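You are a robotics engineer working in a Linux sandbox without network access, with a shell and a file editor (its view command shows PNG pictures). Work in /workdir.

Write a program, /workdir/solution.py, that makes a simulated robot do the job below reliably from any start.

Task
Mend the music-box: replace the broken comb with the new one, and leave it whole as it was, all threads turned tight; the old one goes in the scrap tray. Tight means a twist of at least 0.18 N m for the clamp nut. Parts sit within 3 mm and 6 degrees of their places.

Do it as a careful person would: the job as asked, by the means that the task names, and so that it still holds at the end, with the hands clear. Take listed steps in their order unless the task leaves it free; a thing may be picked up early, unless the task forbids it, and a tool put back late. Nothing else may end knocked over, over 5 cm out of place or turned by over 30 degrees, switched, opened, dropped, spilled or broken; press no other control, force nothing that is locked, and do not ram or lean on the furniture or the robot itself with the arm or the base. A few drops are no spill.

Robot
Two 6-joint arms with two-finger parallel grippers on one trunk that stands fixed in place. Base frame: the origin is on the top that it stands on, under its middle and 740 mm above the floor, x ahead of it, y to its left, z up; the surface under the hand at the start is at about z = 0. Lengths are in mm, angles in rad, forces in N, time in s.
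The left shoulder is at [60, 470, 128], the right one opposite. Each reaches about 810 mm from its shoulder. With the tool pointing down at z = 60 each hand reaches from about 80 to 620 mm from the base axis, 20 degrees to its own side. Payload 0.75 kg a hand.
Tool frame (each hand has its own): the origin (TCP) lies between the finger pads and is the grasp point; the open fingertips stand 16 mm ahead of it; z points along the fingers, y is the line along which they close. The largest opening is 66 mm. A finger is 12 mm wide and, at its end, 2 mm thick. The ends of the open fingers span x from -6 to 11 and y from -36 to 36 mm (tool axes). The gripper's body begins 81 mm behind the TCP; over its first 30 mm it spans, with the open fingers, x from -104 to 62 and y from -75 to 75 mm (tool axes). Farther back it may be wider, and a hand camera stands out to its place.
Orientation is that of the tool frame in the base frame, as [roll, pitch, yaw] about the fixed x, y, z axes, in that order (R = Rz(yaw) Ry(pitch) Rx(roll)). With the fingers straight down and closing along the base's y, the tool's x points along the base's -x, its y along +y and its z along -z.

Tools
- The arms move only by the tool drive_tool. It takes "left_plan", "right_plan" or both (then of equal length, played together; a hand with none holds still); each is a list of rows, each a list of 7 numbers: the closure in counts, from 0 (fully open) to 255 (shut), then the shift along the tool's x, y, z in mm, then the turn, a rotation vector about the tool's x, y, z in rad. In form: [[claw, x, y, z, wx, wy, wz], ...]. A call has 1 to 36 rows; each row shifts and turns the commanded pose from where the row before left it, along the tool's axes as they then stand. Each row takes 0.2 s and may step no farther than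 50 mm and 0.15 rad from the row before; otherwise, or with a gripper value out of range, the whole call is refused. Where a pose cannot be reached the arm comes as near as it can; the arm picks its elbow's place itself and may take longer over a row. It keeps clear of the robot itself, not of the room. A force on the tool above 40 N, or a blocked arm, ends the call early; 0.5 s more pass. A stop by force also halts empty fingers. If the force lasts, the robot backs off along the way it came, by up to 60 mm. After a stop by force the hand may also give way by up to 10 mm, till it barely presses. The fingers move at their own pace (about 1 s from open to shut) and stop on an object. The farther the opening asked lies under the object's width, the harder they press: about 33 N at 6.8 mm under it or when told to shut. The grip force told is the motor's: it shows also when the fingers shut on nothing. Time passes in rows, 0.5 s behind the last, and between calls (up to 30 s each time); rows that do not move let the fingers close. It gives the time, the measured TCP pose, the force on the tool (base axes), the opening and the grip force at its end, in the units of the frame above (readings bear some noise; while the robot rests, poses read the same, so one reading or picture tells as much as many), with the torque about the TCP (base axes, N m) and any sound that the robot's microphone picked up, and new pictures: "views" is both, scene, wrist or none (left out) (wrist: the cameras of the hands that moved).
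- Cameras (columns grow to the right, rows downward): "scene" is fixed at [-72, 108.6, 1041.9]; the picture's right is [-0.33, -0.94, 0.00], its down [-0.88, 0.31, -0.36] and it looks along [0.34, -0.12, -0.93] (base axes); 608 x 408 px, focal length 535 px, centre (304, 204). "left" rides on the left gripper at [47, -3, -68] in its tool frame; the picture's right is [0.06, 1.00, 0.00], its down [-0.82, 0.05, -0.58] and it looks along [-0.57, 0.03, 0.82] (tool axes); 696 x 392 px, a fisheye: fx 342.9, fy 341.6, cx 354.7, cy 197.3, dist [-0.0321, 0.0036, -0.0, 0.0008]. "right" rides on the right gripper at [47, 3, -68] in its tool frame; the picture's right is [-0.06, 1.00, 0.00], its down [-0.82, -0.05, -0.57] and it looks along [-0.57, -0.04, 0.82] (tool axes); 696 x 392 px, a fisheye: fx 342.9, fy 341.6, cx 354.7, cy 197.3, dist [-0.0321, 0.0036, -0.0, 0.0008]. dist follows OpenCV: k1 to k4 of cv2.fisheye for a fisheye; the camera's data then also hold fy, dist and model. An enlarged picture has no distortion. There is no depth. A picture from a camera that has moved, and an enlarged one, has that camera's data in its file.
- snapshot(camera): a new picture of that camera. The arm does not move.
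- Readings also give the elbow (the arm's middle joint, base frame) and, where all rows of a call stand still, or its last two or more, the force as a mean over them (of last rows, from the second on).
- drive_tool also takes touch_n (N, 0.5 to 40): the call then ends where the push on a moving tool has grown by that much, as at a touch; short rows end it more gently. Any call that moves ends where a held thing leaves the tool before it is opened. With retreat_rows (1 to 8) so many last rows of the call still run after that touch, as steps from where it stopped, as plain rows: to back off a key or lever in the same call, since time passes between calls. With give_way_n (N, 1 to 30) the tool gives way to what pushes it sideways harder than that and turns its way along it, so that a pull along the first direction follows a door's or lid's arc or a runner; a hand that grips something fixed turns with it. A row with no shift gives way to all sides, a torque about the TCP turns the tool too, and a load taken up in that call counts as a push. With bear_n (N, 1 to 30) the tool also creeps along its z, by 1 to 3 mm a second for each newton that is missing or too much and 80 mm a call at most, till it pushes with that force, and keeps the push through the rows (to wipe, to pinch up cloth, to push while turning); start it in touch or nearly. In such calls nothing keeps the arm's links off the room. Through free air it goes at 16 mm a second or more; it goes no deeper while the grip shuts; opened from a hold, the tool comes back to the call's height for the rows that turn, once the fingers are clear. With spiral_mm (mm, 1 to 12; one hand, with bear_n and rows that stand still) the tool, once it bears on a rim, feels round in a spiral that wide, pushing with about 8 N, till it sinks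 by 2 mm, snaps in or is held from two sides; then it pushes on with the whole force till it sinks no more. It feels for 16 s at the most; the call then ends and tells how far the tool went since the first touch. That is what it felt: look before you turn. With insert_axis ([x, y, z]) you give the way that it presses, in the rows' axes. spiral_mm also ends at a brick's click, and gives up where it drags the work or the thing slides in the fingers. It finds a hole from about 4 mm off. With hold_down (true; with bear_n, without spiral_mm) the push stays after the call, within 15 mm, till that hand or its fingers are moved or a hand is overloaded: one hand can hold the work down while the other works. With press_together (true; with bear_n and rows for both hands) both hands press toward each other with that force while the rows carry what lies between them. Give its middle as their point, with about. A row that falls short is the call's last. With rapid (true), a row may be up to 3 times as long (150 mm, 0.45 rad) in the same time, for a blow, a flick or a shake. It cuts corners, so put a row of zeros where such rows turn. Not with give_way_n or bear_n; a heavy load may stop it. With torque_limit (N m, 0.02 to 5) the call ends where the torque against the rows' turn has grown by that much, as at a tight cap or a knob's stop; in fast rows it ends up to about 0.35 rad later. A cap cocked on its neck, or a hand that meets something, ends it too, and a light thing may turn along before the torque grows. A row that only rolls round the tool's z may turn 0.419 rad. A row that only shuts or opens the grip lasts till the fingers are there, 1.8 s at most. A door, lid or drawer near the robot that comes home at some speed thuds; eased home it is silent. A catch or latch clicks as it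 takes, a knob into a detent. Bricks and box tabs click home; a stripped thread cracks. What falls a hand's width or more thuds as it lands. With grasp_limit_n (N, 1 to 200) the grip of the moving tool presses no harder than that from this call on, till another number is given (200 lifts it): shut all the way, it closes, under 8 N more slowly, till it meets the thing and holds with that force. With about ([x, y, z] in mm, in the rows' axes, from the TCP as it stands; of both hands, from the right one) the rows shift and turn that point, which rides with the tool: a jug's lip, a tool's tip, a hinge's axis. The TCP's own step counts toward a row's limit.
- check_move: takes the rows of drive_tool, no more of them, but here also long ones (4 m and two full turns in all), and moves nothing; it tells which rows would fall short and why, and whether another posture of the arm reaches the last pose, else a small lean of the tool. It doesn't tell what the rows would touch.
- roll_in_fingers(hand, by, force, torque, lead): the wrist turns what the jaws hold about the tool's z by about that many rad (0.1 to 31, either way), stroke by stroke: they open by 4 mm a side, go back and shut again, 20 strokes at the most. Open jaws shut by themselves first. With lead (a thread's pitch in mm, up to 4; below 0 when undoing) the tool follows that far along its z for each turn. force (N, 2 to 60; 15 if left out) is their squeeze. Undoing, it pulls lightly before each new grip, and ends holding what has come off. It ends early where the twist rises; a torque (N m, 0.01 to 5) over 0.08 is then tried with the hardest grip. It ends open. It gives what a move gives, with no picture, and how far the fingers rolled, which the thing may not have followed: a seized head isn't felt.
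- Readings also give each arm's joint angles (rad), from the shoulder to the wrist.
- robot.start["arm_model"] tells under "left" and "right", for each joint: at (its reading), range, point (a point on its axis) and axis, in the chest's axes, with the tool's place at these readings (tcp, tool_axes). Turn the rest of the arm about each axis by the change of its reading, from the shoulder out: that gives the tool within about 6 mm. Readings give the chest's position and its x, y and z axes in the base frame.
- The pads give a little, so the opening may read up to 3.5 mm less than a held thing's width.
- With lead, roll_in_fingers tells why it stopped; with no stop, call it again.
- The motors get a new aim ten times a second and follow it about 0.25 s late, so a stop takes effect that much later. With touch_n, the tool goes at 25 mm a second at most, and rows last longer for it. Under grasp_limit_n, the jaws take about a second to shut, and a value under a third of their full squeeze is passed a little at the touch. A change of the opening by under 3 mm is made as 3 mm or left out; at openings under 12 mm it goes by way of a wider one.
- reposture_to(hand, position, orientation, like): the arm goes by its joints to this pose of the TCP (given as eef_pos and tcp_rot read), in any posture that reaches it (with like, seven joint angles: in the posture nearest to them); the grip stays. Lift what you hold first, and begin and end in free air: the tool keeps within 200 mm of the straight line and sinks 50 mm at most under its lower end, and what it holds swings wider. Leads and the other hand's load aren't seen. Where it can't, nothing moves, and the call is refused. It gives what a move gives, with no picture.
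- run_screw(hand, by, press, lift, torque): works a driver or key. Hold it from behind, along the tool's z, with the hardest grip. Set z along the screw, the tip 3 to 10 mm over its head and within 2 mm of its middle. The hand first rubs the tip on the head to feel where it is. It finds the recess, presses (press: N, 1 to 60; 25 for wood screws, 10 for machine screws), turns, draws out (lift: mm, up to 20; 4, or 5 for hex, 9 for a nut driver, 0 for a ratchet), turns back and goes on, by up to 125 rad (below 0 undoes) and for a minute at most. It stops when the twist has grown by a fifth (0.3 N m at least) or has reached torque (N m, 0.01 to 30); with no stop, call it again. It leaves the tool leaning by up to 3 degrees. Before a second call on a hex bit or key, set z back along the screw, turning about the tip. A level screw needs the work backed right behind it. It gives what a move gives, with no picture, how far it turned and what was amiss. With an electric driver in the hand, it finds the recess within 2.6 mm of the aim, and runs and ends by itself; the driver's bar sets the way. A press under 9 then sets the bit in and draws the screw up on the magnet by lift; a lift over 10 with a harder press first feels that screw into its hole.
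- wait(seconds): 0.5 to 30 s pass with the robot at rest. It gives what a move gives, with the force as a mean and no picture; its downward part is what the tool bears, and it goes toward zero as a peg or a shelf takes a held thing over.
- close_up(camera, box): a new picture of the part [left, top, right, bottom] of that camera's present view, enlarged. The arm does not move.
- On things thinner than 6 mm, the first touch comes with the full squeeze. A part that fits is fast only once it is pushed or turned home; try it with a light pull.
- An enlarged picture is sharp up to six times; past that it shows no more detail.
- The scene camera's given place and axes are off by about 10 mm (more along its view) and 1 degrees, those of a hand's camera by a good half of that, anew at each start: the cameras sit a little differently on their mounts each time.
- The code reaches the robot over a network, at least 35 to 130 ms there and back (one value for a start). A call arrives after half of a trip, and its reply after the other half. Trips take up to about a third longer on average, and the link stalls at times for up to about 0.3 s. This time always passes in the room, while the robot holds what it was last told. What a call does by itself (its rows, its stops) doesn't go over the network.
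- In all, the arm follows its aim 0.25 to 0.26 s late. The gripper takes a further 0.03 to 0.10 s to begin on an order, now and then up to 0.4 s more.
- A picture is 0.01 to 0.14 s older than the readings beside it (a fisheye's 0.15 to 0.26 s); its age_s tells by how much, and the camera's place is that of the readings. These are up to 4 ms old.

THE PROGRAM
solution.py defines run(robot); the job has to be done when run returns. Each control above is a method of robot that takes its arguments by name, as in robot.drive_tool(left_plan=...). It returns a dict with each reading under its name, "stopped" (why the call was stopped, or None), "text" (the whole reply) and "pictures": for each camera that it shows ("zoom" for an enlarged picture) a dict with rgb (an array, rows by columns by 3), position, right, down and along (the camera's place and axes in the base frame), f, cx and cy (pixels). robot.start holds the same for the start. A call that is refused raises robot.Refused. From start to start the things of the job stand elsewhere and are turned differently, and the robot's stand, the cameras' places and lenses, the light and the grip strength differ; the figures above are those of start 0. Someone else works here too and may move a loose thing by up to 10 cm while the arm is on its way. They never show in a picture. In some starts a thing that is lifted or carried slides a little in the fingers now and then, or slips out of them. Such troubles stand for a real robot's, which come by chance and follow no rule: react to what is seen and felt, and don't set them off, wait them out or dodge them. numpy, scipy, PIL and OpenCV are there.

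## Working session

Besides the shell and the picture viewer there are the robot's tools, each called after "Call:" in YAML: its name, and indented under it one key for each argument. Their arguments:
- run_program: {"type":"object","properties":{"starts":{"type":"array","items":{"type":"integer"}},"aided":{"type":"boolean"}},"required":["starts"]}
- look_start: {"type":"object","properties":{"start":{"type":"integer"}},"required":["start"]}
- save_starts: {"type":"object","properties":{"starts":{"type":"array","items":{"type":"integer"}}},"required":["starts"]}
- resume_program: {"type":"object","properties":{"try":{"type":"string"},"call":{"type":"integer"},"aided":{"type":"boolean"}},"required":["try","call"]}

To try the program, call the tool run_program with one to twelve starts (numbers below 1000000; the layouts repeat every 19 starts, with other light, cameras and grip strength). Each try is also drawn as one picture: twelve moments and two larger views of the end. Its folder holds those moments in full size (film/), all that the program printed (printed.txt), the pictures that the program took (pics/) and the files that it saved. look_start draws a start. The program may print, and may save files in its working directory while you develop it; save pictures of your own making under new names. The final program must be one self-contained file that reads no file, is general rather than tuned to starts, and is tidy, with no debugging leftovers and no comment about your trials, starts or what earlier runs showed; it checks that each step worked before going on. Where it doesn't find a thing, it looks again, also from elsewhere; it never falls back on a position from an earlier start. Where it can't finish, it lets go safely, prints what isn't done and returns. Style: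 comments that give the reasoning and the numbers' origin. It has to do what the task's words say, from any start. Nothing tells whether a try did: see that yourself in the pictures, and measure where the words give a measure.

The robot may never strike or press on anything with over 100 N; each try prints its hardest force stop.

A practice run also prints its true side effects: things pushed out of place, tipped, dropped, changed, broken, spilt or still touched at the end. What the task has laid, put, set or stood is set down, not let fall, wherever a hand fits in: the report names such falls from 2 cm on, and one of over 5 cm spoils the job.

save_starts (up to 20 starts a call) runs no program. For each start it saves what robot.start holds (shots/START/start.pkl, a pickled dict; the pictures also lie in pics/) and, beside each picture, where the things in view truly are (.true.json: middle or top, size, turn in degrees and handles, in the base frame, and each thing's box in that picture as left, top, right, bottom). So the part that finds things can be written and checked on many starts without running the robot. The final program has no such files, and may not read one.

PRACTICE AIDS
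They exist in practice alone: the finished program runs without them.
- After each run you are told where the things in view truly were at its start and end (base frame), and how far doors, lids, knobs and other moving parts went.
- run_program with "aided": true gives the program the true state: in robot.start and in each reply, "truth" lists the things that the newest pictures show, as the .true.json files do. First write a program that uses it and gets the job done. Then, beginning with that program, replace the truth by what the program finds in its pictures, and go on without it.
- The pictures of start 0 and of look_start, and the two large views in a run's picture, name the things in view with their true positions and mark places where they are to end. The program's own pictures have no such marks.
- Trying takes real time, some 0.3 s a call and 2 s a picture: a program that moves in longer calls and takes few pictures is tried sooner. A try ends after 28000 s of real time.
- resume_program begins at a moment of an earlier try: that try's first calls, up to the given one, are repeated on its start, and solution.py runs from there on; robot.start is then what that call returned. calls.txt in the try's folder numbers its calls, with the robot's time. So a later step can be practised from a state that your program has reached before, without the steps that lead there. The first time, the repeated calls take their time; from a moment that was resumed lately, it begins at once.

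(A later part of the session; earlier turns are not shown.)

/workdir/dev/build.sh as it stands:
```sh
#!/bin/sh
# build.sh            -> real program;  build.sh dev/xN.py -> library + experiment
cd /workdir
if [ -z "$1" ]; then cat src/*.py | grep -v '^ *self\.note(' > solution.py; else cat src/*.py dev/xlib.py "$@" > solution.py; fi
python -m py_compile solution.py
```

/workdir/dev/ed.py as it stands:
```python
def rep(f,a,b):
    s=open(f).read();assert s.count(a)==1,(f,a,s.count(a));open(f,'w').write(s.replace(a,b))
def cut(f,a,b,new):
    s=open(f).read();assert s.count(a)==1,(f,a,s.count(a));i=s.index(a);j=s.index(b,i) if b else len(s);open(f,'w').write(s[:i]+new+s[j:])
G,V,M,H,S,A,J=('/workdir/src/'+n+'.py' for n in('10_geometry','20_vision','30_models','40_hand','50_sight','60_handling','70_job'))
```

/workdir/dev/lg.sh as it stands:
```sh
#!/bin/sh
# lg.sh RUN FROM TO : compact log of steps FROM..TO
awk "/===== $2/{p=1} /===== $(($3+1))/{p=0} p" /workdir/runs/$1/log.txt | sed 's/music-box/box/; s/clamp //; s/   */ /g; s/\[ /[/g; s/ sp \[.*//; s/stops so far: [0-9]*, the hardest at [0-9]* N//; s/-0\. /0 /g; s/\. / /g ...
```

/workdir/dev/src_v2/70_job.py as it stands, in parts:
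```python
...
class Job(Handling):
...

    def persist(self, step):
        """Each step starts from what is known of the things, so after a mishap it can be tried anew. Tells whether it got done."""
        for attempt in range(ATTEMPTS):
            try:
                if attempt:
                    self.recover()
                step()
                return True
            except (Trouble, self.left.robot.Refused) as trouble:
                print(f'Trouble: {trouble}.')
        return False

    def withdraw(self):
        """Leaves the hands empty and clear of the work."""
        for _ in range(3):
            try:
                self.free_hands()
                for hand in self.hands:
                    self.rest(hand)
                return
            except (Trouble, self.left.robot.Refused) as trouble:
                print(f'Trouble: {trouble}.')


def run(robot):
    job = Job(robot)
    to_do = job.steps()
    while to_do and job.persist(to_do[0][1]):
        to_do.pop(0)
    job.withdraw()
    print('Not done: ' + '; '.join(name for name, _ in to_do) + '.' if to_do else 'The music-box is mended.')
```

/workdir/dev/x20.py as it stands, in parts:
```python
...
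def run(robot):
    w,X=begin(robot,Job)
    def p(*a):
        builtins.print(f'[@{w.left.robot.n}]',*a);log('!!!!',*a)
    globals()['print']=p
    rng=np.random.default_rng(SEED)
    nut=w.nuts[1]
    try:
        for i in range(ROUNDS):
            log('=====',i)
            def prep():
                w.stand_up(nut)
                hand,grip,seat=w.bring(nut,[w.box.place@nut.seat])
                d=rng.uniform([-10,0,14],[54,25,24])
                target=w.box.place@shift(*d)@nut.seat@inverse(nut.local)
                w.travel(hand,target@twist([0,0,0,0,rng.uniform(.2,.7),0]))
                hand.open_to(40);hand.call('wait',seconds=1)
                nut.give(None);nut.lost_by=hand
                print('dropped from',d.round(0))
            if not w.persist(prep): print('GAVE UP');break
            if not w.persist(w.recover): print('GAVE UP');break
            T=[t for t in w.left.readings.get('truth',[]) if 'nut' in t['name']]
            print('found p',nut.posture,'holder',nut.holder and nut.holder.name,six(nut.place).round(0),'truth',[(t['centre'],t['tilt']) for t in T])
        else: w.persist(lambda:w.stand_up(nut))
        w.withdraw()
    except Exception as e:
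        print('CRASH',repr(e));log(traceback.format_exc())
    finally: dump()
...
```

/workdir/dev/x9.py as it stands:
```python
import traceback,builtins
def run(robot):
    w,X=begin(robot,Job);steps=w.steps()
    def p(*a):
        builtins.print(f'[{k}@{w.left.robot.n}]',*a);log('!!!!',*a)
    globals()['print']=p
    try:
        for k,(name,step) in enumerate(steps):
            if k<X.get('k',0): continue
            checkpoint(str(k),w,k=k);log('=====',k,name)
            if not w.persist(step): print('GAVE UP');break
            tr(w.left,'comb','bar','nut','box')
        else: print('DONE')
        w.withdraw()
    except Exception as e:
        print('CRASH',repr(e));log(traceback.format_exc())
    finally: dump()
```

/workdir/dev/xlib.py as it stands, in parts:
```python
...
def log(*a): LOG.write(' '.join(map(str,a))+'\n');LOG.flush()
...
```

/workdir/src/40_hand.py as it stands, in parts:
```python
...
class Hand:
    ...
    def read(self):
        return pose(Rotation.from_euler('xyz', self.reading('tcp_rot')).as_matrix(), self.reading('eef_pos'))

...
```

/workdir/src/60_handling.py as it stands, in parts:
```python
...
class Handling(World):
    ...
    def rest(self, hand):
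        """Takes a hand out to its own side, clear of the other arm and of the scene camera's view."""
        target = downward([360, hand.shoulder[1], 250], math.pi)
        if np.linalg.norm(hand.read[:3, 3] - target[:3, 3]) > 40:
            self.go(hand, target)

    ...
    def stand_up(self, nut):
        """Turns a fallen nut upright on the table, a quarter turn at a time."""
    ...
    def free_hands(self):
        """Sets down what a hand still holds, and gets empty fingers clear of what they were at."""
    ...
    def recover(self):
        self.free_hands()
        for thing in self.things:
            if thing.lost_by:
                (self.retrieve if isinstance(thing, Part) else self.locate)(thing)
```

View /tmp/m0.png

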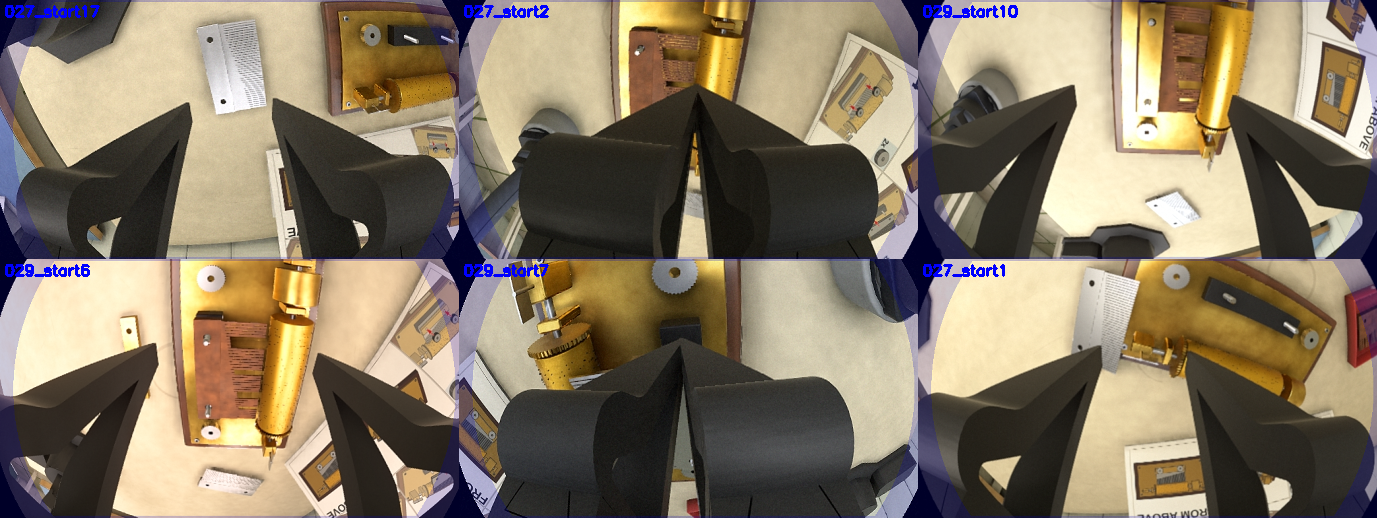

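```bash
cd /workdir && python - <<'E'
exec(open('dev/ed.py').read())
rep(J,"""            except (Trouble, self.left.robot.Refused) as trouble:
                print(f'Trouble: {trouble}.')
        return False

    def withdraw(self):
        \"\"\"Leaves the hands empty and clear of the work.\"\"\"
        for _ in range(3):
            try:
                self.free_hands()
                for hand in self.hands:
                    self.rest(hand)
                return
            except (Trouble, self.left.robot.Refused) as trouble:
                print(f'Trouble: {trouble}.')
""","""            except Exception as trouble:
                # A refused call, or sums that fail on an odd picture, are mishaps like any other.
                print(f'Trouble: {trouble}.')
        return False

    def withdraw(self):
        \"\"\"Leaves the hands empty and clear of the work.\"\"\"
        self.free_hands()
        for hand in self.hands:
            self.rest(hand)
""")
rep(J,"    def persist(self, step):","    def persist(self, step, recover):")
rep(J,"                    self.recover()\n","                    recover()\n")
rep(J,"job.persist(to_do[0][1]):","job.persist(to_do[0][1], job.recover):")
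rep(J,"    job.withdraw()\n","    job.persist(job.withdraw, job.free_hands)\n")
s=open('dev/x9.py').read().replace("w.persist(step)","w.persist(step,w.recover)").replace("w.withdraw()","w.persist(w.withdraw,w.free_hands)").replace("log('!!!!',*a)","log('!!!!',*a)\n        if sys.exc_info()[0] not in(None,Trouble): log(traceback.format_exc());builtins.print('   ^^^ BUG')");open('dev/x9.py','w').write(s)
s=open('dev/x20.py').read().replace("w.persist(prep)","w.persist(prep,w.recover)").replace("w.persist(w.recover)","w.persist(w.recover,w.recover)").replace("w.stand_up(nut))\n","w.stand_up(nut),w.recover)\n");open('dev/x20.py','w').write(s)
E
sh dev/build.sh dev/x9.py
```

```text
(no output)
```

Call:
run_program:
  starts: [21,28,29,33,35,37,26,30,22,34]
  aided: true

```text
start 21: the program ran to its end; ended at 903 s after 567 calls; force stops 0; side effects: none; picture: runs/039_start21/film.png
truly, at the start (base frame, mm): musical box middle [208.0, 96.0, 40.0], turned -88.0 degrees; new comb middle [278.0, -145.0, 5.0], turned -20.0 degrees; clamp bar middle [172.0, 95.0, 56.0], turned -88.0 degrees; clamp nut middle [171.0, 137.0, 67.0], turned -88.0 degrees; clamp nut middle [173.0, 53.0, 67.0], turned -88.0 degrees; broken comb middle [193.0, 96.0, 47.0], turned -88.0 degrees; scrap tray inside top [311.0, 406.0, 4.0], turned -73.0 degrees; scrap tray middle [311.0, 406.0, 13.0], turned -73.0 degrees
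truly, at the end (base frame, mm): musical box middle [203.0, 100.0, 40.0], turned -90.0 degrees; new comb middle [189.0, 100.0, 47.0], turned -90.0 degrees; clamp bar middle [168.0, 101.0, 56.0], turned -90.0 degrees; clamp nut middle [167.0, 142.0, 67.0], turned -11.0 degrees; clamp nut middle [167.0, 58.0, 67.0], turned 15.0 degrees; broken comb middle [305.0, 415.0, 9.0], turned 106.0 degrees; scrap tray inside top [311.0, 406.0, 4.0], turned -73.0 degrees; scrap tray middle [311.0, 406.0, 13.0], turned -73.0 degrees
[8@564] DONE

start 28: the program ran to its end; ended at 886 s after 575 calls; force stops 0; side effects: none; picture: runs/039_start28/film.png
truly, at the start (base frame, mm): musical box middle [278.0, -50.0, 40.0], turned -50.0 degrees; new comb middle [224.0, -317.0, 5.0], turned -101.0 degrees; clamp bar middle [251.0, -73.0, 56.0], turned -50.0 degrees; clamp nut middle [224.0, -41.0, 67.0], turned -50.0 degrees; clamp nut middle [278.0, -106.0, 67.0], turned -50.0 degrees; broken comb middle [267.0, -60.0, 47.0], turned -50.0 degrees; scrap tray inside top [230.0, 266.0, 4.0], turned -80.0 degrees; scrap tray middle [230.0, 266.0, 13.0], turned -80.0 degrees; leaflet middle [621.0, 64.0, 133.0], turned -89.0 degrees
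truly, at the end (base frame, mm): musical box middle [277.0, -52.0, 40.0], turned -50.0 degrees; new comb middle [266.0, -62.0, 47.0], turned -51.0 degrees; clamp bar middle [250.0, -76.0, 56.0], turned -50.0 degrees; clamp nut middle [223.0, -43.0, 67.0], turned -32.0 degrees; clamp nut middle [276.0, -107.0, 67.0], turned -19.0 degrees; broken comb middle [241.0, 260.0, 9.0], turned -80.0 degrees; scrap tray inside top [229.0, 266.0, 4.0], turned -80.0 degrees; scrap tray middle [229.0, 266.0, 13.0], turned -80.0 degrees
[8@572] DONE

start 29: the program ran to its end; ended at 1071 s after 697 calls; force stops 0; side effects: none; picture: runs/039_start29/film.png
truly, at the start (base frame, mm): musical box middle [287.0, -21.0, 40.0], turned -110.0 degrees; new comb middle [212.0, -338.0, 5.0], turned -74.0 degrees; clamp bar middle [253.0, -9.0, 56.0], turned -110.0 degrees; clamp nut middle [267.0, 31.0, 67.0], turned -110.0 degrees; clamp nut middle [239.0, -48.0, 67.0], turned -110.0 degrees; broken comb middle [273.0, -16.0, 47.0], turned -110.0 degrees; scrap tray inside top [318.0, 316.0, 4.0], turned -97.0 degrees; scrap tray middle [318.0, 316.0, 13.0], turned -97.0 degrees; leaflet middle [565.0, 27.0, 133.0], turned -96.0 degrees
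truly, at the end (base frame, mm): musical box middle [277.0, -13.0, 40.0], turned -107.0 degrees; new comb middle [263.0, -9.0, 47.0], turned -107.0 degrees; clamp bar middle [243.0, -3.0, 56.0], turned -107.0 degrees; clamp nut middle [255.0, 38.0, 67.0], turned -68.0 degrees; clamp nut middle [231.0, -43.0, 67.0], turned -159.0 degrees; broken comb middle [318.0, 325.0, 9.0], turned 83.0 degrees; scrap tray inside top [318.0, 316.0, 4.0], turned -97.0 degrees; scrap tray middle [318.0, 316.0, 13.0], turned -97.0 degrees
[4@245] Trouble: the broken comb has slipped out of the left hand.
[5@391] Trouble: the new comb has slipped out of the right hand.
[8@694] DONE

start 33: the program ran to its end; ended at 673 s after 549 calls; force stops 1, the hardest at 40 N; side effects: none; picture: runs/039_start33/film.png
truly, at the start (base frame, mm): musical box middle [215.0, -108.0, 40.0], turned -67.0 degrees; new comb middle [298.0, -423.0, 5.0], turned 10.0 degrees; clamp bar middle [182.0, -122.0, 56.0], turned -67.0 degrees; clamp nut middle [166.0, -83.0, 67.0], turned -67.0 degrees; clamp nut middle [198.0, -161.0, 67.0], turned -67.0 degrees; broken comb middle [202.0, -114.0, 47.0], turned -67.0 degrees; scrap tray inside top [222.0, 241.0, 4.0], turned -83.0 degrees; scrap tray middle [222.0, 241.0, 13.0], turned -83.0 degrees; leaflet middle [522.0, -82.0, 133.0], turned -88.0 degrees
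truly, at the end (base frame, mm): musical box middle [206.0, -100.0, 40.0], turned -65.0 degrees; new comb middle [298.0, -423.0, 5.0], turned 10.0 degrees; clamp bar middle [114.0, -217.0, 4.0], turned -70.0 degrees; clamp nut middle [144.0, -28.0, 33.0], turned -53.0 degrees; clamp nut middle [24.0, -332.0, 13.0], turned -114.0 degrees; broken comb middle [203.0, -109.0, 58.0], turned -78.0 degrees; scrap tray inside top [222.0, 241.0, 4.0], turned -83.0 degrees; scrap tray middle [222.0, 241.0, 13.0], turned -83.0 degrees; leaflet middle [522.0, -82.0, 133.0], turned -88.0 degrees
[2@171] Trouble: the right nut has slipped out of the right hand.
[4@274] Trouble: the broken comb has slipped out of the left hand.
[4@317] Trouble: the broken comb has slipped out of the right hand.
[4@363] Trouble: the left hand does not get to the broken comb.
[4@400] Trouble: the left hand does not get to the broken comb.
[4@437] Trouble: the left hand does not get to the broken comb.
[4@474] Trouble: the left hand does not get to the broken comb.
[4@511] Trouble: the left hand does not get to the broken comb.
[4@548] Trouble: the left hand does not get to the broken comb.
[4@548] GAVE UP

start 35: the program ran to its end; ended at 927 s after 596 calls; force stops 0; side effects: none; picture: runs/039_start35/film.png
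truly, at the start (base frame, mm): musical box middle [210.0, 0.0, 40.0], turned -58.0 degrees; new comb middle [299.0, -281.0, 5.0], turned 23.0 degrees; clamp bar middle [180.0, -19.0, 56.0], turned -58.0 degrees; clamp nut middle [158.0, 17.0, 67.0], turned -58.0 degrees; clamp nut middle [202.0, -55.0, 67.0], turned -58.0 degrees; broken comb middle [198.0, -8.0, 47.0], turned -58.0 degrees; scrap tray inside top [316.0, 359.0, 4.0], turned -58.0 degrees; leaflet middle [585.0, 105.0, 133.0], turned -85.0 degrees; scrap tray middle [316.0, 359.0, 13.0], turned -58.0 degrees
truly, at the end (base frame, mm): musical box middle [210.0, 1.0, 40.0], turned -58.0 degrees; new comb middle [197.0, -6.0, 47.0], turned -58.0 degrees; clamp bar middle [179.0, -17.0, 56.0], turned -58.0 degrees; clamp nut middle [157.0, 18.0, 67.0], turned 106.0 degrees; clamp nut middle [202.0, -53.0, 67.0], turned -97.0 degrees; broken comb middle [329.0, 352.0, 9.0], turned -58.0 degrees; scrap tray inside top [313.0, 359.0, 4.0], turned -57.0 degrees; scrap tray middle [313.0, 359.0, 13.0], turned -57.0 degrees
[8@593] DONE

start 37: the program ran to its end; ended at 977 s after 641 calls; force stops 0; side effects: none; picture: runs/039_start37/film.png
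truly, at the start (base frame, mm): musical box middle [349.0, -46.0, 40.0], turned -73.0 degrees; new comb middle [365.0, -396.0, 5.0], turned -161.0 degrees; clamp bar middle [314.0, -56.0, 56.0], turned -73.0 degrees; clamp nut middle [302.0, -16.0, 67.0], turned -73.0 degrees; clamp nut middle [326.0, -96.0, 67.0], turned -73.0 degrees; broken comb middle [334.0, -50.0, 47.0], turned -73.0 degrees; scrap tray inside top [281.0, 301.0, 4.0], turned -109.0 degrees; scrap tray middle [281.0, 301.0, 13.0], turned -109.0 degrees; leaflet middle [635.0, -146.0, 133.0], turned -92.0 degrees
truly, at the end (base frame, mm): musical box middle [344.0, -42.0, 40.0], turned -73.0 degrees; new comb middle [330.0, -45.0, 47.0], turned -73.0 degrees; clamp bar middle [310.0, -51.0, 56.0], turned -73.0 degrees; clamp nut middle [297.0, -12.0, 67.0], turned 36.0 degrees; clamp nut middle [321.0, -92.0, 67.0], turned -88.0 degrees; broken comb middle [283.0, 311.0, 9.0], turned 70.0 degrees; scrap tray inside top [281.0, 301.0, 4.0], turned -109.0 degrees; scrap tray middle [281.0, 301.0, 13.0], turned -109.0 degrees
[8@638] DONE

start 26: the program ran to its end; ended at 1136 s after 731 calls; force stops 0; side effects: none; picture: runs/039_start26/film.png
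truly, at the start (base frame, mm): musical box middle [241.0, 16.0, 40.0], turned -115.0 degrees; new comb middle [289.0, -271.0, 5.0], turned -109.0 degrees; clamp bar middle [208.0, 32.0, 56.0], turned -115.0 degrees; clamp nut middle [226.0, 70.0, 67.0], turned -115.0 degrees; clamp nut middle [191.0, -6.0, 67.0], turned -115.0 degrees; broken comb middle [228.0, 23.0, 47.0], turned -115.0 degrees; scrap tray inside top [280.0, 338.0, 4.0], turned -96.0 degrees; scrap tray middle [280.0, 338.0, 13.0], turned -96.0 degrees; leaflet middle [532.0, 56.0, 133.0], turned -99.0 degrees
truly, at the end (base frame, mm): musical box middle [241.0, 18.0, 40.0], turned -115.0 degrees; new comb middle [228.0, 25.0, 47.0], turned -115.0 degrees; clamp bar middle [208.0, 33.0, 56.0], turned -115.0 degrees; clamp nut middle [226.0, 71.0, 67.0], turned -40.0 degrees; clamp nut middle [190.0, -5.0, 67.0], turned 179.0 degrees; broken comb middle [277.0, 349.0, 9.0], turned 84.0 degrees; scrap tray inside top [280.0, 338.0, 4.0], turned -96.0 degrees; scrap tray middle [280.0, 338.0, 13.0], turned -96.0 degrees
[7@510] Trouble: the right nut does not catch on its thread.
[8@728] DONE

start 30: the program ran to its end; ended at 944 s after 621 calls; force stops 0; side effects: none; picture: runs/039_start30/film.png
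truly, at the start (base frame, mm): musical box middle [293.0, 14.0, 40.0], turned -46.0 degrees; new comb middle [232.0, -317.0, 5.0], turned 130.0 degrees; clamp bar middle [267.0, -11.0, 56.0], turned -46.0 degrees; clamp nut middle [238.0, 19.0, 67.0], turned -46.0 degrees; clamp nut middle [296.0, -42.0, 67.0], turned -46.0 degrees; broken comb middle [283.0, 3.0, 47.0], turned -46.0 degrees; scrap tray inside top [243.0, 359.0, 4.0], turned -117.0 degrees; leaflet middle [573.0, 35.0, 133.0], turned -88.0 degrees; scrap tray middle [243.0, 359.0, 13.0], turned -117.0 degrees
truly, at the end (base frame, mm): musical box middle [293.0, 14.0, 40.0], turned -47.0 degrees; new comb middle [283.0, 3.0, 47.0], turned -46.0 degrees; clamp bar middle [267.0, -12.0, 56.0], turned -47.0 degrees; clamp nut middle [238.0, 19.0, 67.0], turned 103.0 degrees; clamp nut middle [296.0, -42.0, 67.0], turned -52.0 degrees; broken comb middle [239.0, 367.0, 9.0], turned 63.0 degrees; scrap tray inside top [244.0, 358.0, 4.0], turned -116.0 degrees; scrap tray middle [244.0, 358.0, 13.0], turned -116.0 degrees
[8@618] DONE

start 22: the program ran to its end; ended at 962 s after 614 calls; force stops 0; side effects: none; picture: runs/039_start22/film.png
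truly, at the start (base frame, mm): musical box middle [234.0, -164.0, 40.0], turned -76.0 degrees; new comb middle [270.0, -414.0, 5.0], turned 144.0 degrees; clamp bar middle [200.0, -173.0, 56.0], turned -76.0 degrees; clamp nut middle [189.0, -132.0, 67.0], turned -76.0 degrees; clamp nut middle [210.0, -214.0, 67.0], turned -76.0 degrees; broken comb middle [220.0, -168.0, 47.0], turned -76.0 degrees; scrap tray inside top [211.0, 210.0, 4.0], turned -58.0 degrees; leaflet middle [495.0, -82.0, 133.0], turned -88.0 degrees; scrap tray middle [211.0, 210.0, 13.0], turned -58.0 degrees
truly, at the end (base frame, mm): musical box middle [234.0, -165.0, 40.0], turned -75.0 degrees; new comb middle [220.0, -168.0, 47.0], turned -76.0 degrees; clamp bar middle [198.0, -173.0, 56.0], turned -75.0 degrees; clamp nut middle [188.0, -133.0, 67.0], turned -118.0 degrees; clamp nut middle [210.0, -215.0, 67.0], turned -63.0 degrees; broken comb middle [210.0, 200.0, 9.0], turned 122.0 degrees; scrap tray inside top [211.0, 210.0, 4.0], turned -58.0 degrees; scrap tray middle [211.0, 210.0, 13.0], turned -58.0 degrees; leaflet middle [495.0, -82.0, 133.0], turned -88.0 degrees
[4@244] Trouble: the left arm was stopped on its way.
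[8@611] DONE

start 34: the program ran to its end; ended at 464 s after 271 calls; force stops 0; side effects: none; picture: runs/039_start34/film.png
truly, at the start (base frame, mm): musical box middle [225.0, -82.0, 40.0], turned -131.0 degrees; new comb middle [259.0, -342.0, 5.0], turned 16.0 degrees; clamp bar middle [198.0, -58.0, 56.0], turned -131.0 degrees; clamp nut middle [225.0, -26.0, 67.0], turned -131.0 degrees; clamp nut middle [170.0, -90.0, 67.0], turned -131.0 degrees; broken comb middle [214.0, -72.0, 47.0], turned -131.0 degrees; scrap tray inside top [374.0, 297.0, 4.0], turned -77.0 degrees; leaflet middle [570.0, -115.0, 133.0], turned -87.0 degrees; scrap tray middle [374.0, 297.0, 13.0], turned -77.0 degrees
truly, at the end (base frame, mm): musical box middle [225.0, -82.0, 40.0], turned -131.0 degrees; new comb middle [256.0, -436.0, 5.0], turned 18.0 degrees; clamp bar middle [190.0, 90.0, 4.0], turned -137.0 degrees; clamp nut middle [261.0, 14.0, 33.0], turned 155.0 degrees; clamp nut middle [135.0, -131.0, 33.0], turned 177.0 degrees; broken comb middle [366.0, 303.0, 9.0], turned 102.0 degrees; scrap tray inside top [373.0, 297.0, 4.0], turned -78.0 degrees; scrap tray middle [373.0, 297.0, 13.0], turned -78.0 degrees; leaflet middle [570.0, -115.0, 133.0], turned -87.0 degrees
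[5@264] Trouble: the new comb is out of the right hand's reach.
[5@266] Trouble: there is no room to put the new comb down.
[5@268] Trouble: there is no room to put the new comb down.
[5@270] Trouble: there is no room to put the new comb down.
[5@270] Trouble: there is no room to put the new comb down.
[5@270] Trouble: there is no room to put the new comb down.
[5@270] Trouble: there is no room to put the new comb down.
[5@270] Trouble: there is no room to put the new comb down.
[5@270] GAVE UP
```

```bash
cd /workdir
sh dev/lg.sh 039_start33 2 2 | tail -22 | cut -c1-170; sh dev/lg.sh 039_start33 4 4 | head -75 | cut -c1-150
```

```text
 pull box [0.3] F [1.2 1.5 -6.9] T [0.35 -0.17 0 ] z 89.8
 pull box [1.] F [2.5 4.3 -8.8] T [0.36 -0.14 0 ] z 90.5
 pull box [1.8] F [0.3 0.6 -8.1] T [0.22 -0.2 0.03] z 91.3
 pull box [4.6] F [0.7 -0.3 -7.9] T [0.26 -0.2 0.05] z 94.1
 [171 drive_tool] stopped in row 1 (right hand): the held thing left the tool; CP is now the measured one
!!!! Trouble: the right nut has slipped out of the right hand.
 #19 t=276 see r box 0.81 n=376 d [-0.1 -0.8 0.3 -0.2 0.2 1.2] tcp [47.3 -13.3 204.6]
 #19 fallen r right nut
 #20 t=281 see r box 0.84 n=358 d [1.5 -0.5 0.8 -0.1 0.2 0.1] tcp [-16 15.3 200.7]
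 #20 fallen r right nut
 #21 t=287 see r box 0.85 n=416 d [-2.4 0.5 -1.4 0.2 -0.2 -0.3] tcp [105.3 -38.9 197.9]
 #21 fallen r right nut
 #22 t=293 see r box 0.82 n=339 d [3.6 -1.8 0.8 0 -0.1 0.1] tcp [24.7 -79.6 201.8]
 #22 fallen r right nut
 #23 fallen r right nut | 0.48 p1 [248 -462 7.] h-80 t19 | 0.47 p1 [248 -461 7.] h-79 t19 | 0.39 p1 [238 -455 -1.] h89 t12
 #24 fallen r right nut | 0.52 p1 [253 -464 3.] h-167 t2 | 0.43 p1 [253 -455 3.] h103 t26 | 0.42 p1 [250 -464 10.] h-167 t2
 #25 fallen r right nut
 #26 fallen r right nut
 #27 fallen r right nut
 #28 fallen r right nut
 #29 fallen r right nut | 0.55 p1 [17 -316 1.] h-4 t1 | 0.48 p1 [24 -316 2.] h-60 t8 | 0.48 p1 [22 -317 3.] h120 t3
 #30 fallen r right nut | 0.87 p1 [22 -321 2.] h69 t1 | 0.87 p1 [22 -321 2.] h69 t1 | 0.76 p1 [22 -321 2.] h-111 t1
===== 4 put the broken comb in the scrap tray
 #38 t=399 see l box 0.85 n=424 d [-7.4 -11.6 0.4 -0.4 0.9 1.2] tcp [-125.3 -46.8 186.3]
 #38 t=399 part l broken comb 0.69 n=64 [0 -0.1 -0.2 0.2 0 0.2]
 #39 t=403 see l box 0.78 n=306 d [0.7 3.3 -0.7 -0.3 -0.3 0.5] tcp [-67 -33.1 108.4]
 #39 t=403 part l broken comb 0.84 n=78 [0 0.3 -0.4 -0.1 0 0.4]
 #40 t=407 see l box 0.73 n=299 d [0.5 -0.1 -0.3 0 0.1 0.3] tcp [-68.1 -36.5 80.5]
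 #40 t=407 part l broken comb 0.79 n=69 [0 0.3 -0.4 0 0.2 0.4]
 #41 t=411 see l box 0.72 n=291 d [-0.3 0 0.1 -0.1 0 0 ] tcp [-68.2 -36.3 76 ]
 #41 t=411 part l broken comb 0.82 n=71 [0 0.3 -0.3 0.2 0.2 0.4]
 #42 t=414 see l box 0.75 n=223 d [0.3 -0.2 -0.1 0.1 -0.2 0.2] tcp [-67.2 -34.8 62.5]
 #42 t=414 part l broken comb 0.77 n=61 [0 0.3 -0.2 -0.2 -0.1 0.4]
 nestle broken comb [4.79 1.4 -3.34 -0.21 -0.47 -0.1 ] F [-0.1 -0.2 3.8] T [0.24 0.18 0.01] z 62.5
 #43 t=418 see l box 0.62 n=173 d [-0.3 0.2 -0.4 -0.2 -0.1 -0.2] tcp [-61.1 -36.9 60.6]
 #43 t=418 part l broken comb 0.82 n=53 [0.1 0.4 0.4 0.3 0.7 0.3]
 nestle broken comb [-1.41 -1.01 -1.61 0.04 0.3 -0.33] F [-3.6 21.1 -1.1] T [-0.24 -0.22 0.05] z 60.6
 #44 t=421 see l box 0.65 n=175 d [0.3 0.2 0.3 0 0 0 ] tcp [-61.1 -36.2 59.7]
 #44 t=421 part l broken comb 0.72 n=54 [0.1 0.3 0.2 -1.9 0.9 -0.1]
 nestle broken comb [-1.6 -0.6 -0.76 0.14 -0.2 -0.72] F [1.6 -16.1 3 ] T [0.31 -0.09 0.08] z 59.7
 #45 t=424 held l broken comb 0.70 n=64 [-0.5 -0.1 -0.2 0.8 -0.3 -1.4] gap 25.0
 #46 t=428 held l broken comb 0.65 n=61 [-0.3 0 -0.3 1.2 -0.6 -1.3] gap 25.0
 #47 t=432 held l broken comb 0.87 n=94 [-0.2 -0.3 0.5 0.8 -3.8 -1.2] gap 25.0
 [274 drive_tool] stopped in row 4 (left hand): the force on the tool passed its limit at 40 N (the readings are from after the stop); CP is now the m
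!!!! Trouble: the broken comb has slipped out of the left hand.
 #48 t=440 see l box 0.65 n=235 d [14 -4.7 -0.4 0.8 0 0.4] tcp [-54.1 -9.8 186.6]
 #48 fallen l broken comb | 0.73 p0 [213 -98 58.] h-77 t10 | 0.73 p0 [213 -98 58.] h-77 t10 | 0.73 p0 [213 -98 58.] h-77 t10
 #49 t=444 see l box 0.60 n=157 d [0.4 -0.1 -0.2 0.1 -0.1 0.1] tcp [-41.8 -6.8 180.4]
 #49 fallen l broken comb | 0.73 p0 [212 -98 58.] h-77 t10 | 0.72 p0 [212 -98 58.] h-77 t10 | 0.54 p0 [213 -109 35.] h-76 t4
 #50 t=459 see r box 0.90 n=412 d [8.7 1.7 3 0.5 1.1 1.4] tcp [-47.5 -14.6 202.5]
 #50 t=459 part r broken comb 0.77 n=99 [3.6 5.7 16 -4.3 9.7 -9.6]
 #51 t=463 see r box 0.85 n=354 d [-0.8 1.7 0.5 -0.1 0.1 -0.7] tcp [-65 -15.6 131.8]
 #51 t=463 part r broken comb 0.73 n=84 [3.4 6 17 -4.1 9.8 -9.7]
 #52 t=467 see r box 0.79 n=274 d [-0.4 0.6 -0.2 0.1 0 -0.3] tcp [-63.8 -16.9 104.2]
 #52 t=467 part r broken comb 0.77 n=88 [3.2 6.2 17.5 -3.7 9.9 -9.8]
 #53 t=470 see r box 0.71 n=227 d [-0.1 0.3 0.2 0.1 0 -0.1] tcp [-63.5 -16.1 92.4]
 #53 t=470 part r broken comb 0.67 n=62 [3.6 6 17.1 -4.4 9.5 -9.6]
 nestle broken comb [6.68 0.27 -3.61 -0.58 0.5 0.08] F [0.9 1.4 4.9] T [-0.27 0 0.12] z 92.4
 #54 t=474 see r box 0.70 n=216 d [-0.1 0.2 -0.2 0 0 -0.1] tcp [-57 -15.8 89.4]
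 #54 t=474 part r broken comb 0.68 n=65 [3.5 6.1 17.1 -4.7 9.5 -9.5]
 nestle broken comb [-0.15 1.84 -1.9 -0.77 0.42 0.29] F [3.5 15.1 -0.9] T [-0.31 0.02 0.1 ] z 89.4
 #55 t=477 see r box 0.69 n=233 d [0 0.6 0.2 -0.1 0 0.1] tcp [-56.8 -16.1 89.4]
 #55 t=477 part r broken comb 0.68 n=65 [3.4 6.2 17.2 -3.6 10.1 -9.7]
 nestle broken comb [-0.38 1.73 -1.5 1.12 -0.47 -0.57] F [-0.4 0.3 1.4] T [0.36 -0.1 0.11] z 89.4
 #56 t=481 see r box 0.68 n=233 d [0.4 0.3 -0.5 -0.1 0.1 -0.2] tcp [-56.9 -16.7 88.8]
 #56 t=481 part r broken comb 0.70 n=65 [3.1 6.3 17.3 -4.9 10 -9.3]
 nestle broken comb [-0.79 0.95 -0.64 -1.55 0.7 0.2 ] F [5.7 15.8 0.5] T [-0.21 0.18 0.14] z 88.8
 #57 t=484 held r broken comb 0.77 n=66 [-0.3 -0.2 -0.4 -1.4 0.7 0.8] gap 24.5
 #58 t=487 held r broken comb 0.78 n=73 [-0.2 -0.1 0.1 -0.8 -1.7 1.1] gap 24.5
 #59 t=489 held r broken comb 0.76 n=72 [-0.1 -0.1 0 -0.5 -2.1 1.1] gap 24.5
 [317 drive_tool] stopped in row 5 (right hand): the held thing left the tool; CP is now the measured one
!!!! Trouble: the broken comb has slipped out of the right hand.
 #60 t=495 see r box 0.69 n=203 d [-3.3 7.4 -0.7 -0.6 -0.2 -2.8] tcp [-29.1 8.6 200.3]
 #60 fallen r broken comb | 0.72 p0 [205 -100 53.] h-77 t11 | 0.70 p0 [205 -100 52.] h-77 t10 | 0.70 p0 [205 -100 53.] h-77 t11
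 #61 t=499 see r box 0.65 n=171 d [-0.9 0.5 -1 -0.2 -0.2 -0.4] tcp [-19 1.7 159.9]
 #61 fallen r broken comb | 0.69 p0 [205 -101 52.] h-77 t11 | 0.69 p0 [205 -101 52.] h-77 t11 | 0.69 p0 [205 -101 52.] h-77 t11
 [327 drive_tool] left hand out of reach, approached as far as the arm can: row 14 (row 14: joint 5 at its end (1 is at the shoulder); short by 14.0 m
 #62 t=510 see l box 0.80 n=275 d [-9.2 -3.2 -1.8 -0.2 0.9 -1.5] tcp [-103.4 19.1 241.9]
 #62 t=510 part l broken comb 0.68 n=54 [6.2 8.9 10.9 10.2 4.7 -13.7]
 [330 drive_tool] left hand out of reach, approached as far as the arm can: row 2 (row 2: joint 5 at its end (1 is at the shoulder); short by 23.0 mm 
 #63 t=513 see l box 0.79 n=274 d [0.1 0.4 -0.3 -0.1 0 0.1] tcp [-102.3 19.4 237.4]
 #63 t=513 part l broken comb 0.73 n=58 [6.1 9.1 11.1 10.6 4.8 -13.6]
 [333 drive_tool] left hand out of reach, approached as far as the arm can: row 2 (row 2: joint 5 at its end (1 is at the shoulder); short by 25.0 mm 
 #64 t=515 see l box 0.77 n=275 d [-0.3 0.1 -0.2 0.1 0.1 0 ] tcp [-101.6 17.1 237.8]
 #64 t=515 part l broken comb 0.62 n=55 [6.1 9 11.1 10.5 4.8 -13.5]
 [336 drive_tool] left hand out of reach, approached as far as the arm can: row 2 (row 2: joint 5 at its end (1 is at the shoulder); short by 23.0 mm 
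 #65 t=517 see l box 0.78 n=286 d [0.3 -0.1 0.1 -0.1 0 0 ] tcp [-100.1 15.6 239.1]
 #65 t=517 part l broken comb 0.73 n=66 [6 9 11.1 10.2 4.8 -13.6]
 [339 drive_tool] left hand out of reach, approached as far as the arm can: row 2 (row 2: joint 5 at its end (1 is at the shoulder); short by 21.0 mm 
 #66 t=519 see l box 0.80 n=292 d [0.1 0.4 0 0.1 -0.1 0 ] tcp [-99.6 14.4 238.9]
 #66 t=519 part l broken comb 0.75 n=68 [6.2 9.1 11 10.3 4.7 -13.5]
 [342 drive_tool] left hand out of reach, approached as far as the arm can: row 2 (row 2: joint 5 at its end (1 is at the shoulder); short by 20.0 mm 
 #67 t=521 see l box 0.79 n=305 d [0.1 -0.1 0.2 0 0 0 ] tcp [-97.6 11.7 233.6]
 #67 t=521 part l broken comb 0.77 n=79 [6.3 9.1 10.7 10.4 4.6 -13.5]
 [345 drive_tool] left hand out of reach, approached as far as the arm can: row 2 (row 2: joint 5 at its end (1 is at the shoulder); short by 19.0 mm 
 #68 t=524 see l box 0.79 n=310 d [0.1 0 -0.2 -0.1 0.1 -0.1] tcp [-97.1 9.4 234 ]
 #68 t=524 part l broken comb 0.74 n=80 [6.6 9.1 10.3 10.4 4.4 -13.5]
```

```bash
cd /workdir && sh dev/lg.sh 039_start33 2 2 | grep -E 'regrip|stroke|down' | tail -8 | cut -c1-120; sh dev/lg.sh 039_start22 4 4 | grep -B6 -A3 -m1 'stopped on its way' | cut -c1-150; ls runs/039_start33; sed -n '272,275p' runs/039_start33/calls.txt | cut -c1-400; sed -n '241,245p' runs/039_start22/calls.txt | cut -c1-300;  sh dev/lg.sh 039_start29 4 5 | grep -B5 -A4 'slipped' | cut -c1-150
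```

```text
 regrip right nut [0.36 -0.17 -2.57] F [-0.3 0.1 -2.7] T [0.15 0 -0.02] z 86.7
 stroke right nut [4.6 4.38 23.8 ] F [-0.6 -0.7 -0.5] T [-0.14 -0.03 0.05] z 87.4
 regrip right nut [-0.04 -0.27 -2.64] F [-0.1 0.5 -0.3] T [-0.19 0 0.04] z 87.5
 stroke right nut [4.59 5.12 23.6 ] F [0.3 0.6 -0.7] T [-0.3 0.02 -0.01] z 88.3
 regrip right nut [-0.24 -0.17 -2.91] F [-1.3 -1.9 -2.4] T [0.12 -0.14 0.06] z 88.5
 stroke right nut [4.6 5.85 23.9 ] F [1.2 1.8 -8 ] T [-0.14 0.15 -0.1 ] z 88.6
 regrip right nut [0.26 -0.47 -2.18] F [0.7 1.5 -0.9] T [-0.06 0.12 -0.06] z 88.5
 stroke right nut [4.59 6.58 23.9 ] F [1.6 0.6 -4.2] T [-0.02 -0.03 0.01] z 89.5
 [235 drive_tool] stopped in row 4 (right hand): TOUCH; CP now lies on the row's line, as far along as the tool got
 set down broken comb [-0.01] F [-1.7 -5.8 -1.9] T [0.37 -0.1 0.04] z 16.5
 #37 t=389 see r broken comb 0.89 n=112 d [0.1 -0.4 0.6 0.7 -0.1 0.3] tcp [-70.6 -16.2 41.6]
 [242 drive_tool] right hand out of reach, approached as far as the arm can: row 5 (row 5: joint 5 at its end (1 is at the shoulder); short by 10.0 mm
 [243 drive_tool] left hand out of reach, approached as far as the arm can: row 11 (row 11: the arm would meet the other arm; short by 11.0 mm and 0.0
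 [244 drive_tool] the left wrist leant on something, up to 4 N
!!!! Trouble: the left arm was stopped on its way.
 #38 t=407 see l broken comb 0.71 n=99 d [-22.6 2.2 -0.4 1.2 -0.5 -1.1] tcp [37.8 -19.5 156.6]
 #39 t=410 see l broken comb 0.00 n=1 d [0 3.3 1.4 0.3 0 -0.1] tcp [69.6 -17.3 64.7]
 #40 t=414 see l broken comb 0.74 n=49 d [-93.4 -34.9 0.6 0 0 3.6] tcp [-67.4 -37.7 193.8]
calls.txt
cp_0.pkl
cp_1.pkl
cp_2.pkl
cp_3.pkl
cp_4.pkl
film
film.png
log.txt
meta.pkl
pics
printed.txt
solution.py
272 431.6 s wait
273 431.7 s snapshot
274 433.1 s drive_tool
275 434.3 s drive_tool
241 390.6 s drive_tool
242 392.5 s drive_tool
243 395.6 s drive_tool
244 397.2 s drive_tool
245 398.1 s drive_tool
 nestle broken comb [-1.52 1.38 -1.24 0.04 -0.12 -1.15] F [-1.4 6 3.6] T [0.2 0.13 0.12] z 60.2
 #34 t=374 held l broken comb 0.71 n=79 [-0.6 -0.4 -0.6 0.8 -0.2 -1.5] gap 24.8
 #35 t=378 held l broken comb 0.72 n=80 [0 -0.3 -0.4 0.9 -2.4 -1.1] gap 24.8
 #36 t=382 held l broken comb 0.59 n=66 [1.5 0.6 -0.4 3.8 -5.1 0.7] gap 24.5
 [245 drive_tool] stopped in row 6 (left hand): the held thing left the tool; CP is now the measured one
!!!! Trouble: the broken comb has slipped out of the left hand.
 #37 t=388 see l box 0.33 n=175 d [4 -0.1 2.6 2.3 -0.1 -2.5] tcp [-50.1 -1.1 203.6]
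 #37 fallen l broken comb | 0.71 p0 [263 -13 45.] h-108 t3 | 0.70 p0 [263 -13 45.] h-108 t3 | 0.49 p0 [229 -109 21.] h166 t10
 #38 t=394 see l box 0.57 n=160 d [2.2 11.7 1.4 0.3 -0.3 -3.7] tcp [-25.8 -19.7 148.2]
 #38 fallen l broken comb | 0.71 p0 [261 -16 42.] h-108 t1 | 0.71 p0 [261 -16 42.] h-108 t1 | 0.71 p0 [261 -16 41.] h-108 t1
--
 holes new comb [2.73 0.71 4.92 2.72 0.98 3.66] F [-1.6 -1 -0.6] T [0.08 -0.05 0.04] z 62.1
 #77 t=588 held r new comb 0.44 n=52 [0.1 -0.7 0.1 -2.5 -1.1 -1.8] gap 24.5
 #77 t=588 see r box 0.56 n=62 d [-1.2 -0.5 0 -0.3 -0.1 0 ] tcp [63.5 -36.4 86.8]
 holes new comb [0.68 3.72 28.84 0.61 0.37 28.1 ] F [3.7 8 -11.9] T [0.03 -0.01 0.02] z 86.8
 [389 drive_tool] stopped in row 3 (right hand): the held thing left the tool; CP is now the measured one
!!!! Trouble: the new comb has slipped out of the right hand.
 #79 t=598 see r box 0.60 n=187 d [-3.1 0.1 -5.1 -0.5 0.3 0.1] tcp [25.1 -17.4 205.7]
 #79 fallen r new comb | 0.77 p0 [259 -2 41.] h-108 t0 | 0.77 p0 [259 -2 41.] h-108 t0 | 0.77 p0 [259 -2 41.] h-108 t1
 #80 t=603 see r box 0.56 n=179 d [0.3 -1.1 -0.2 0.4 0.2 -0.3] tcp [20.6 -15.7 155.2]
 #80 fallen r new comb | 0.76 p0 [259 -1 40.] h-108 t0 | 0.76 p0 [259 -1 40.] h-108 t0 | 0.76 p0 [259 -1 40.] h-108 t0
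```

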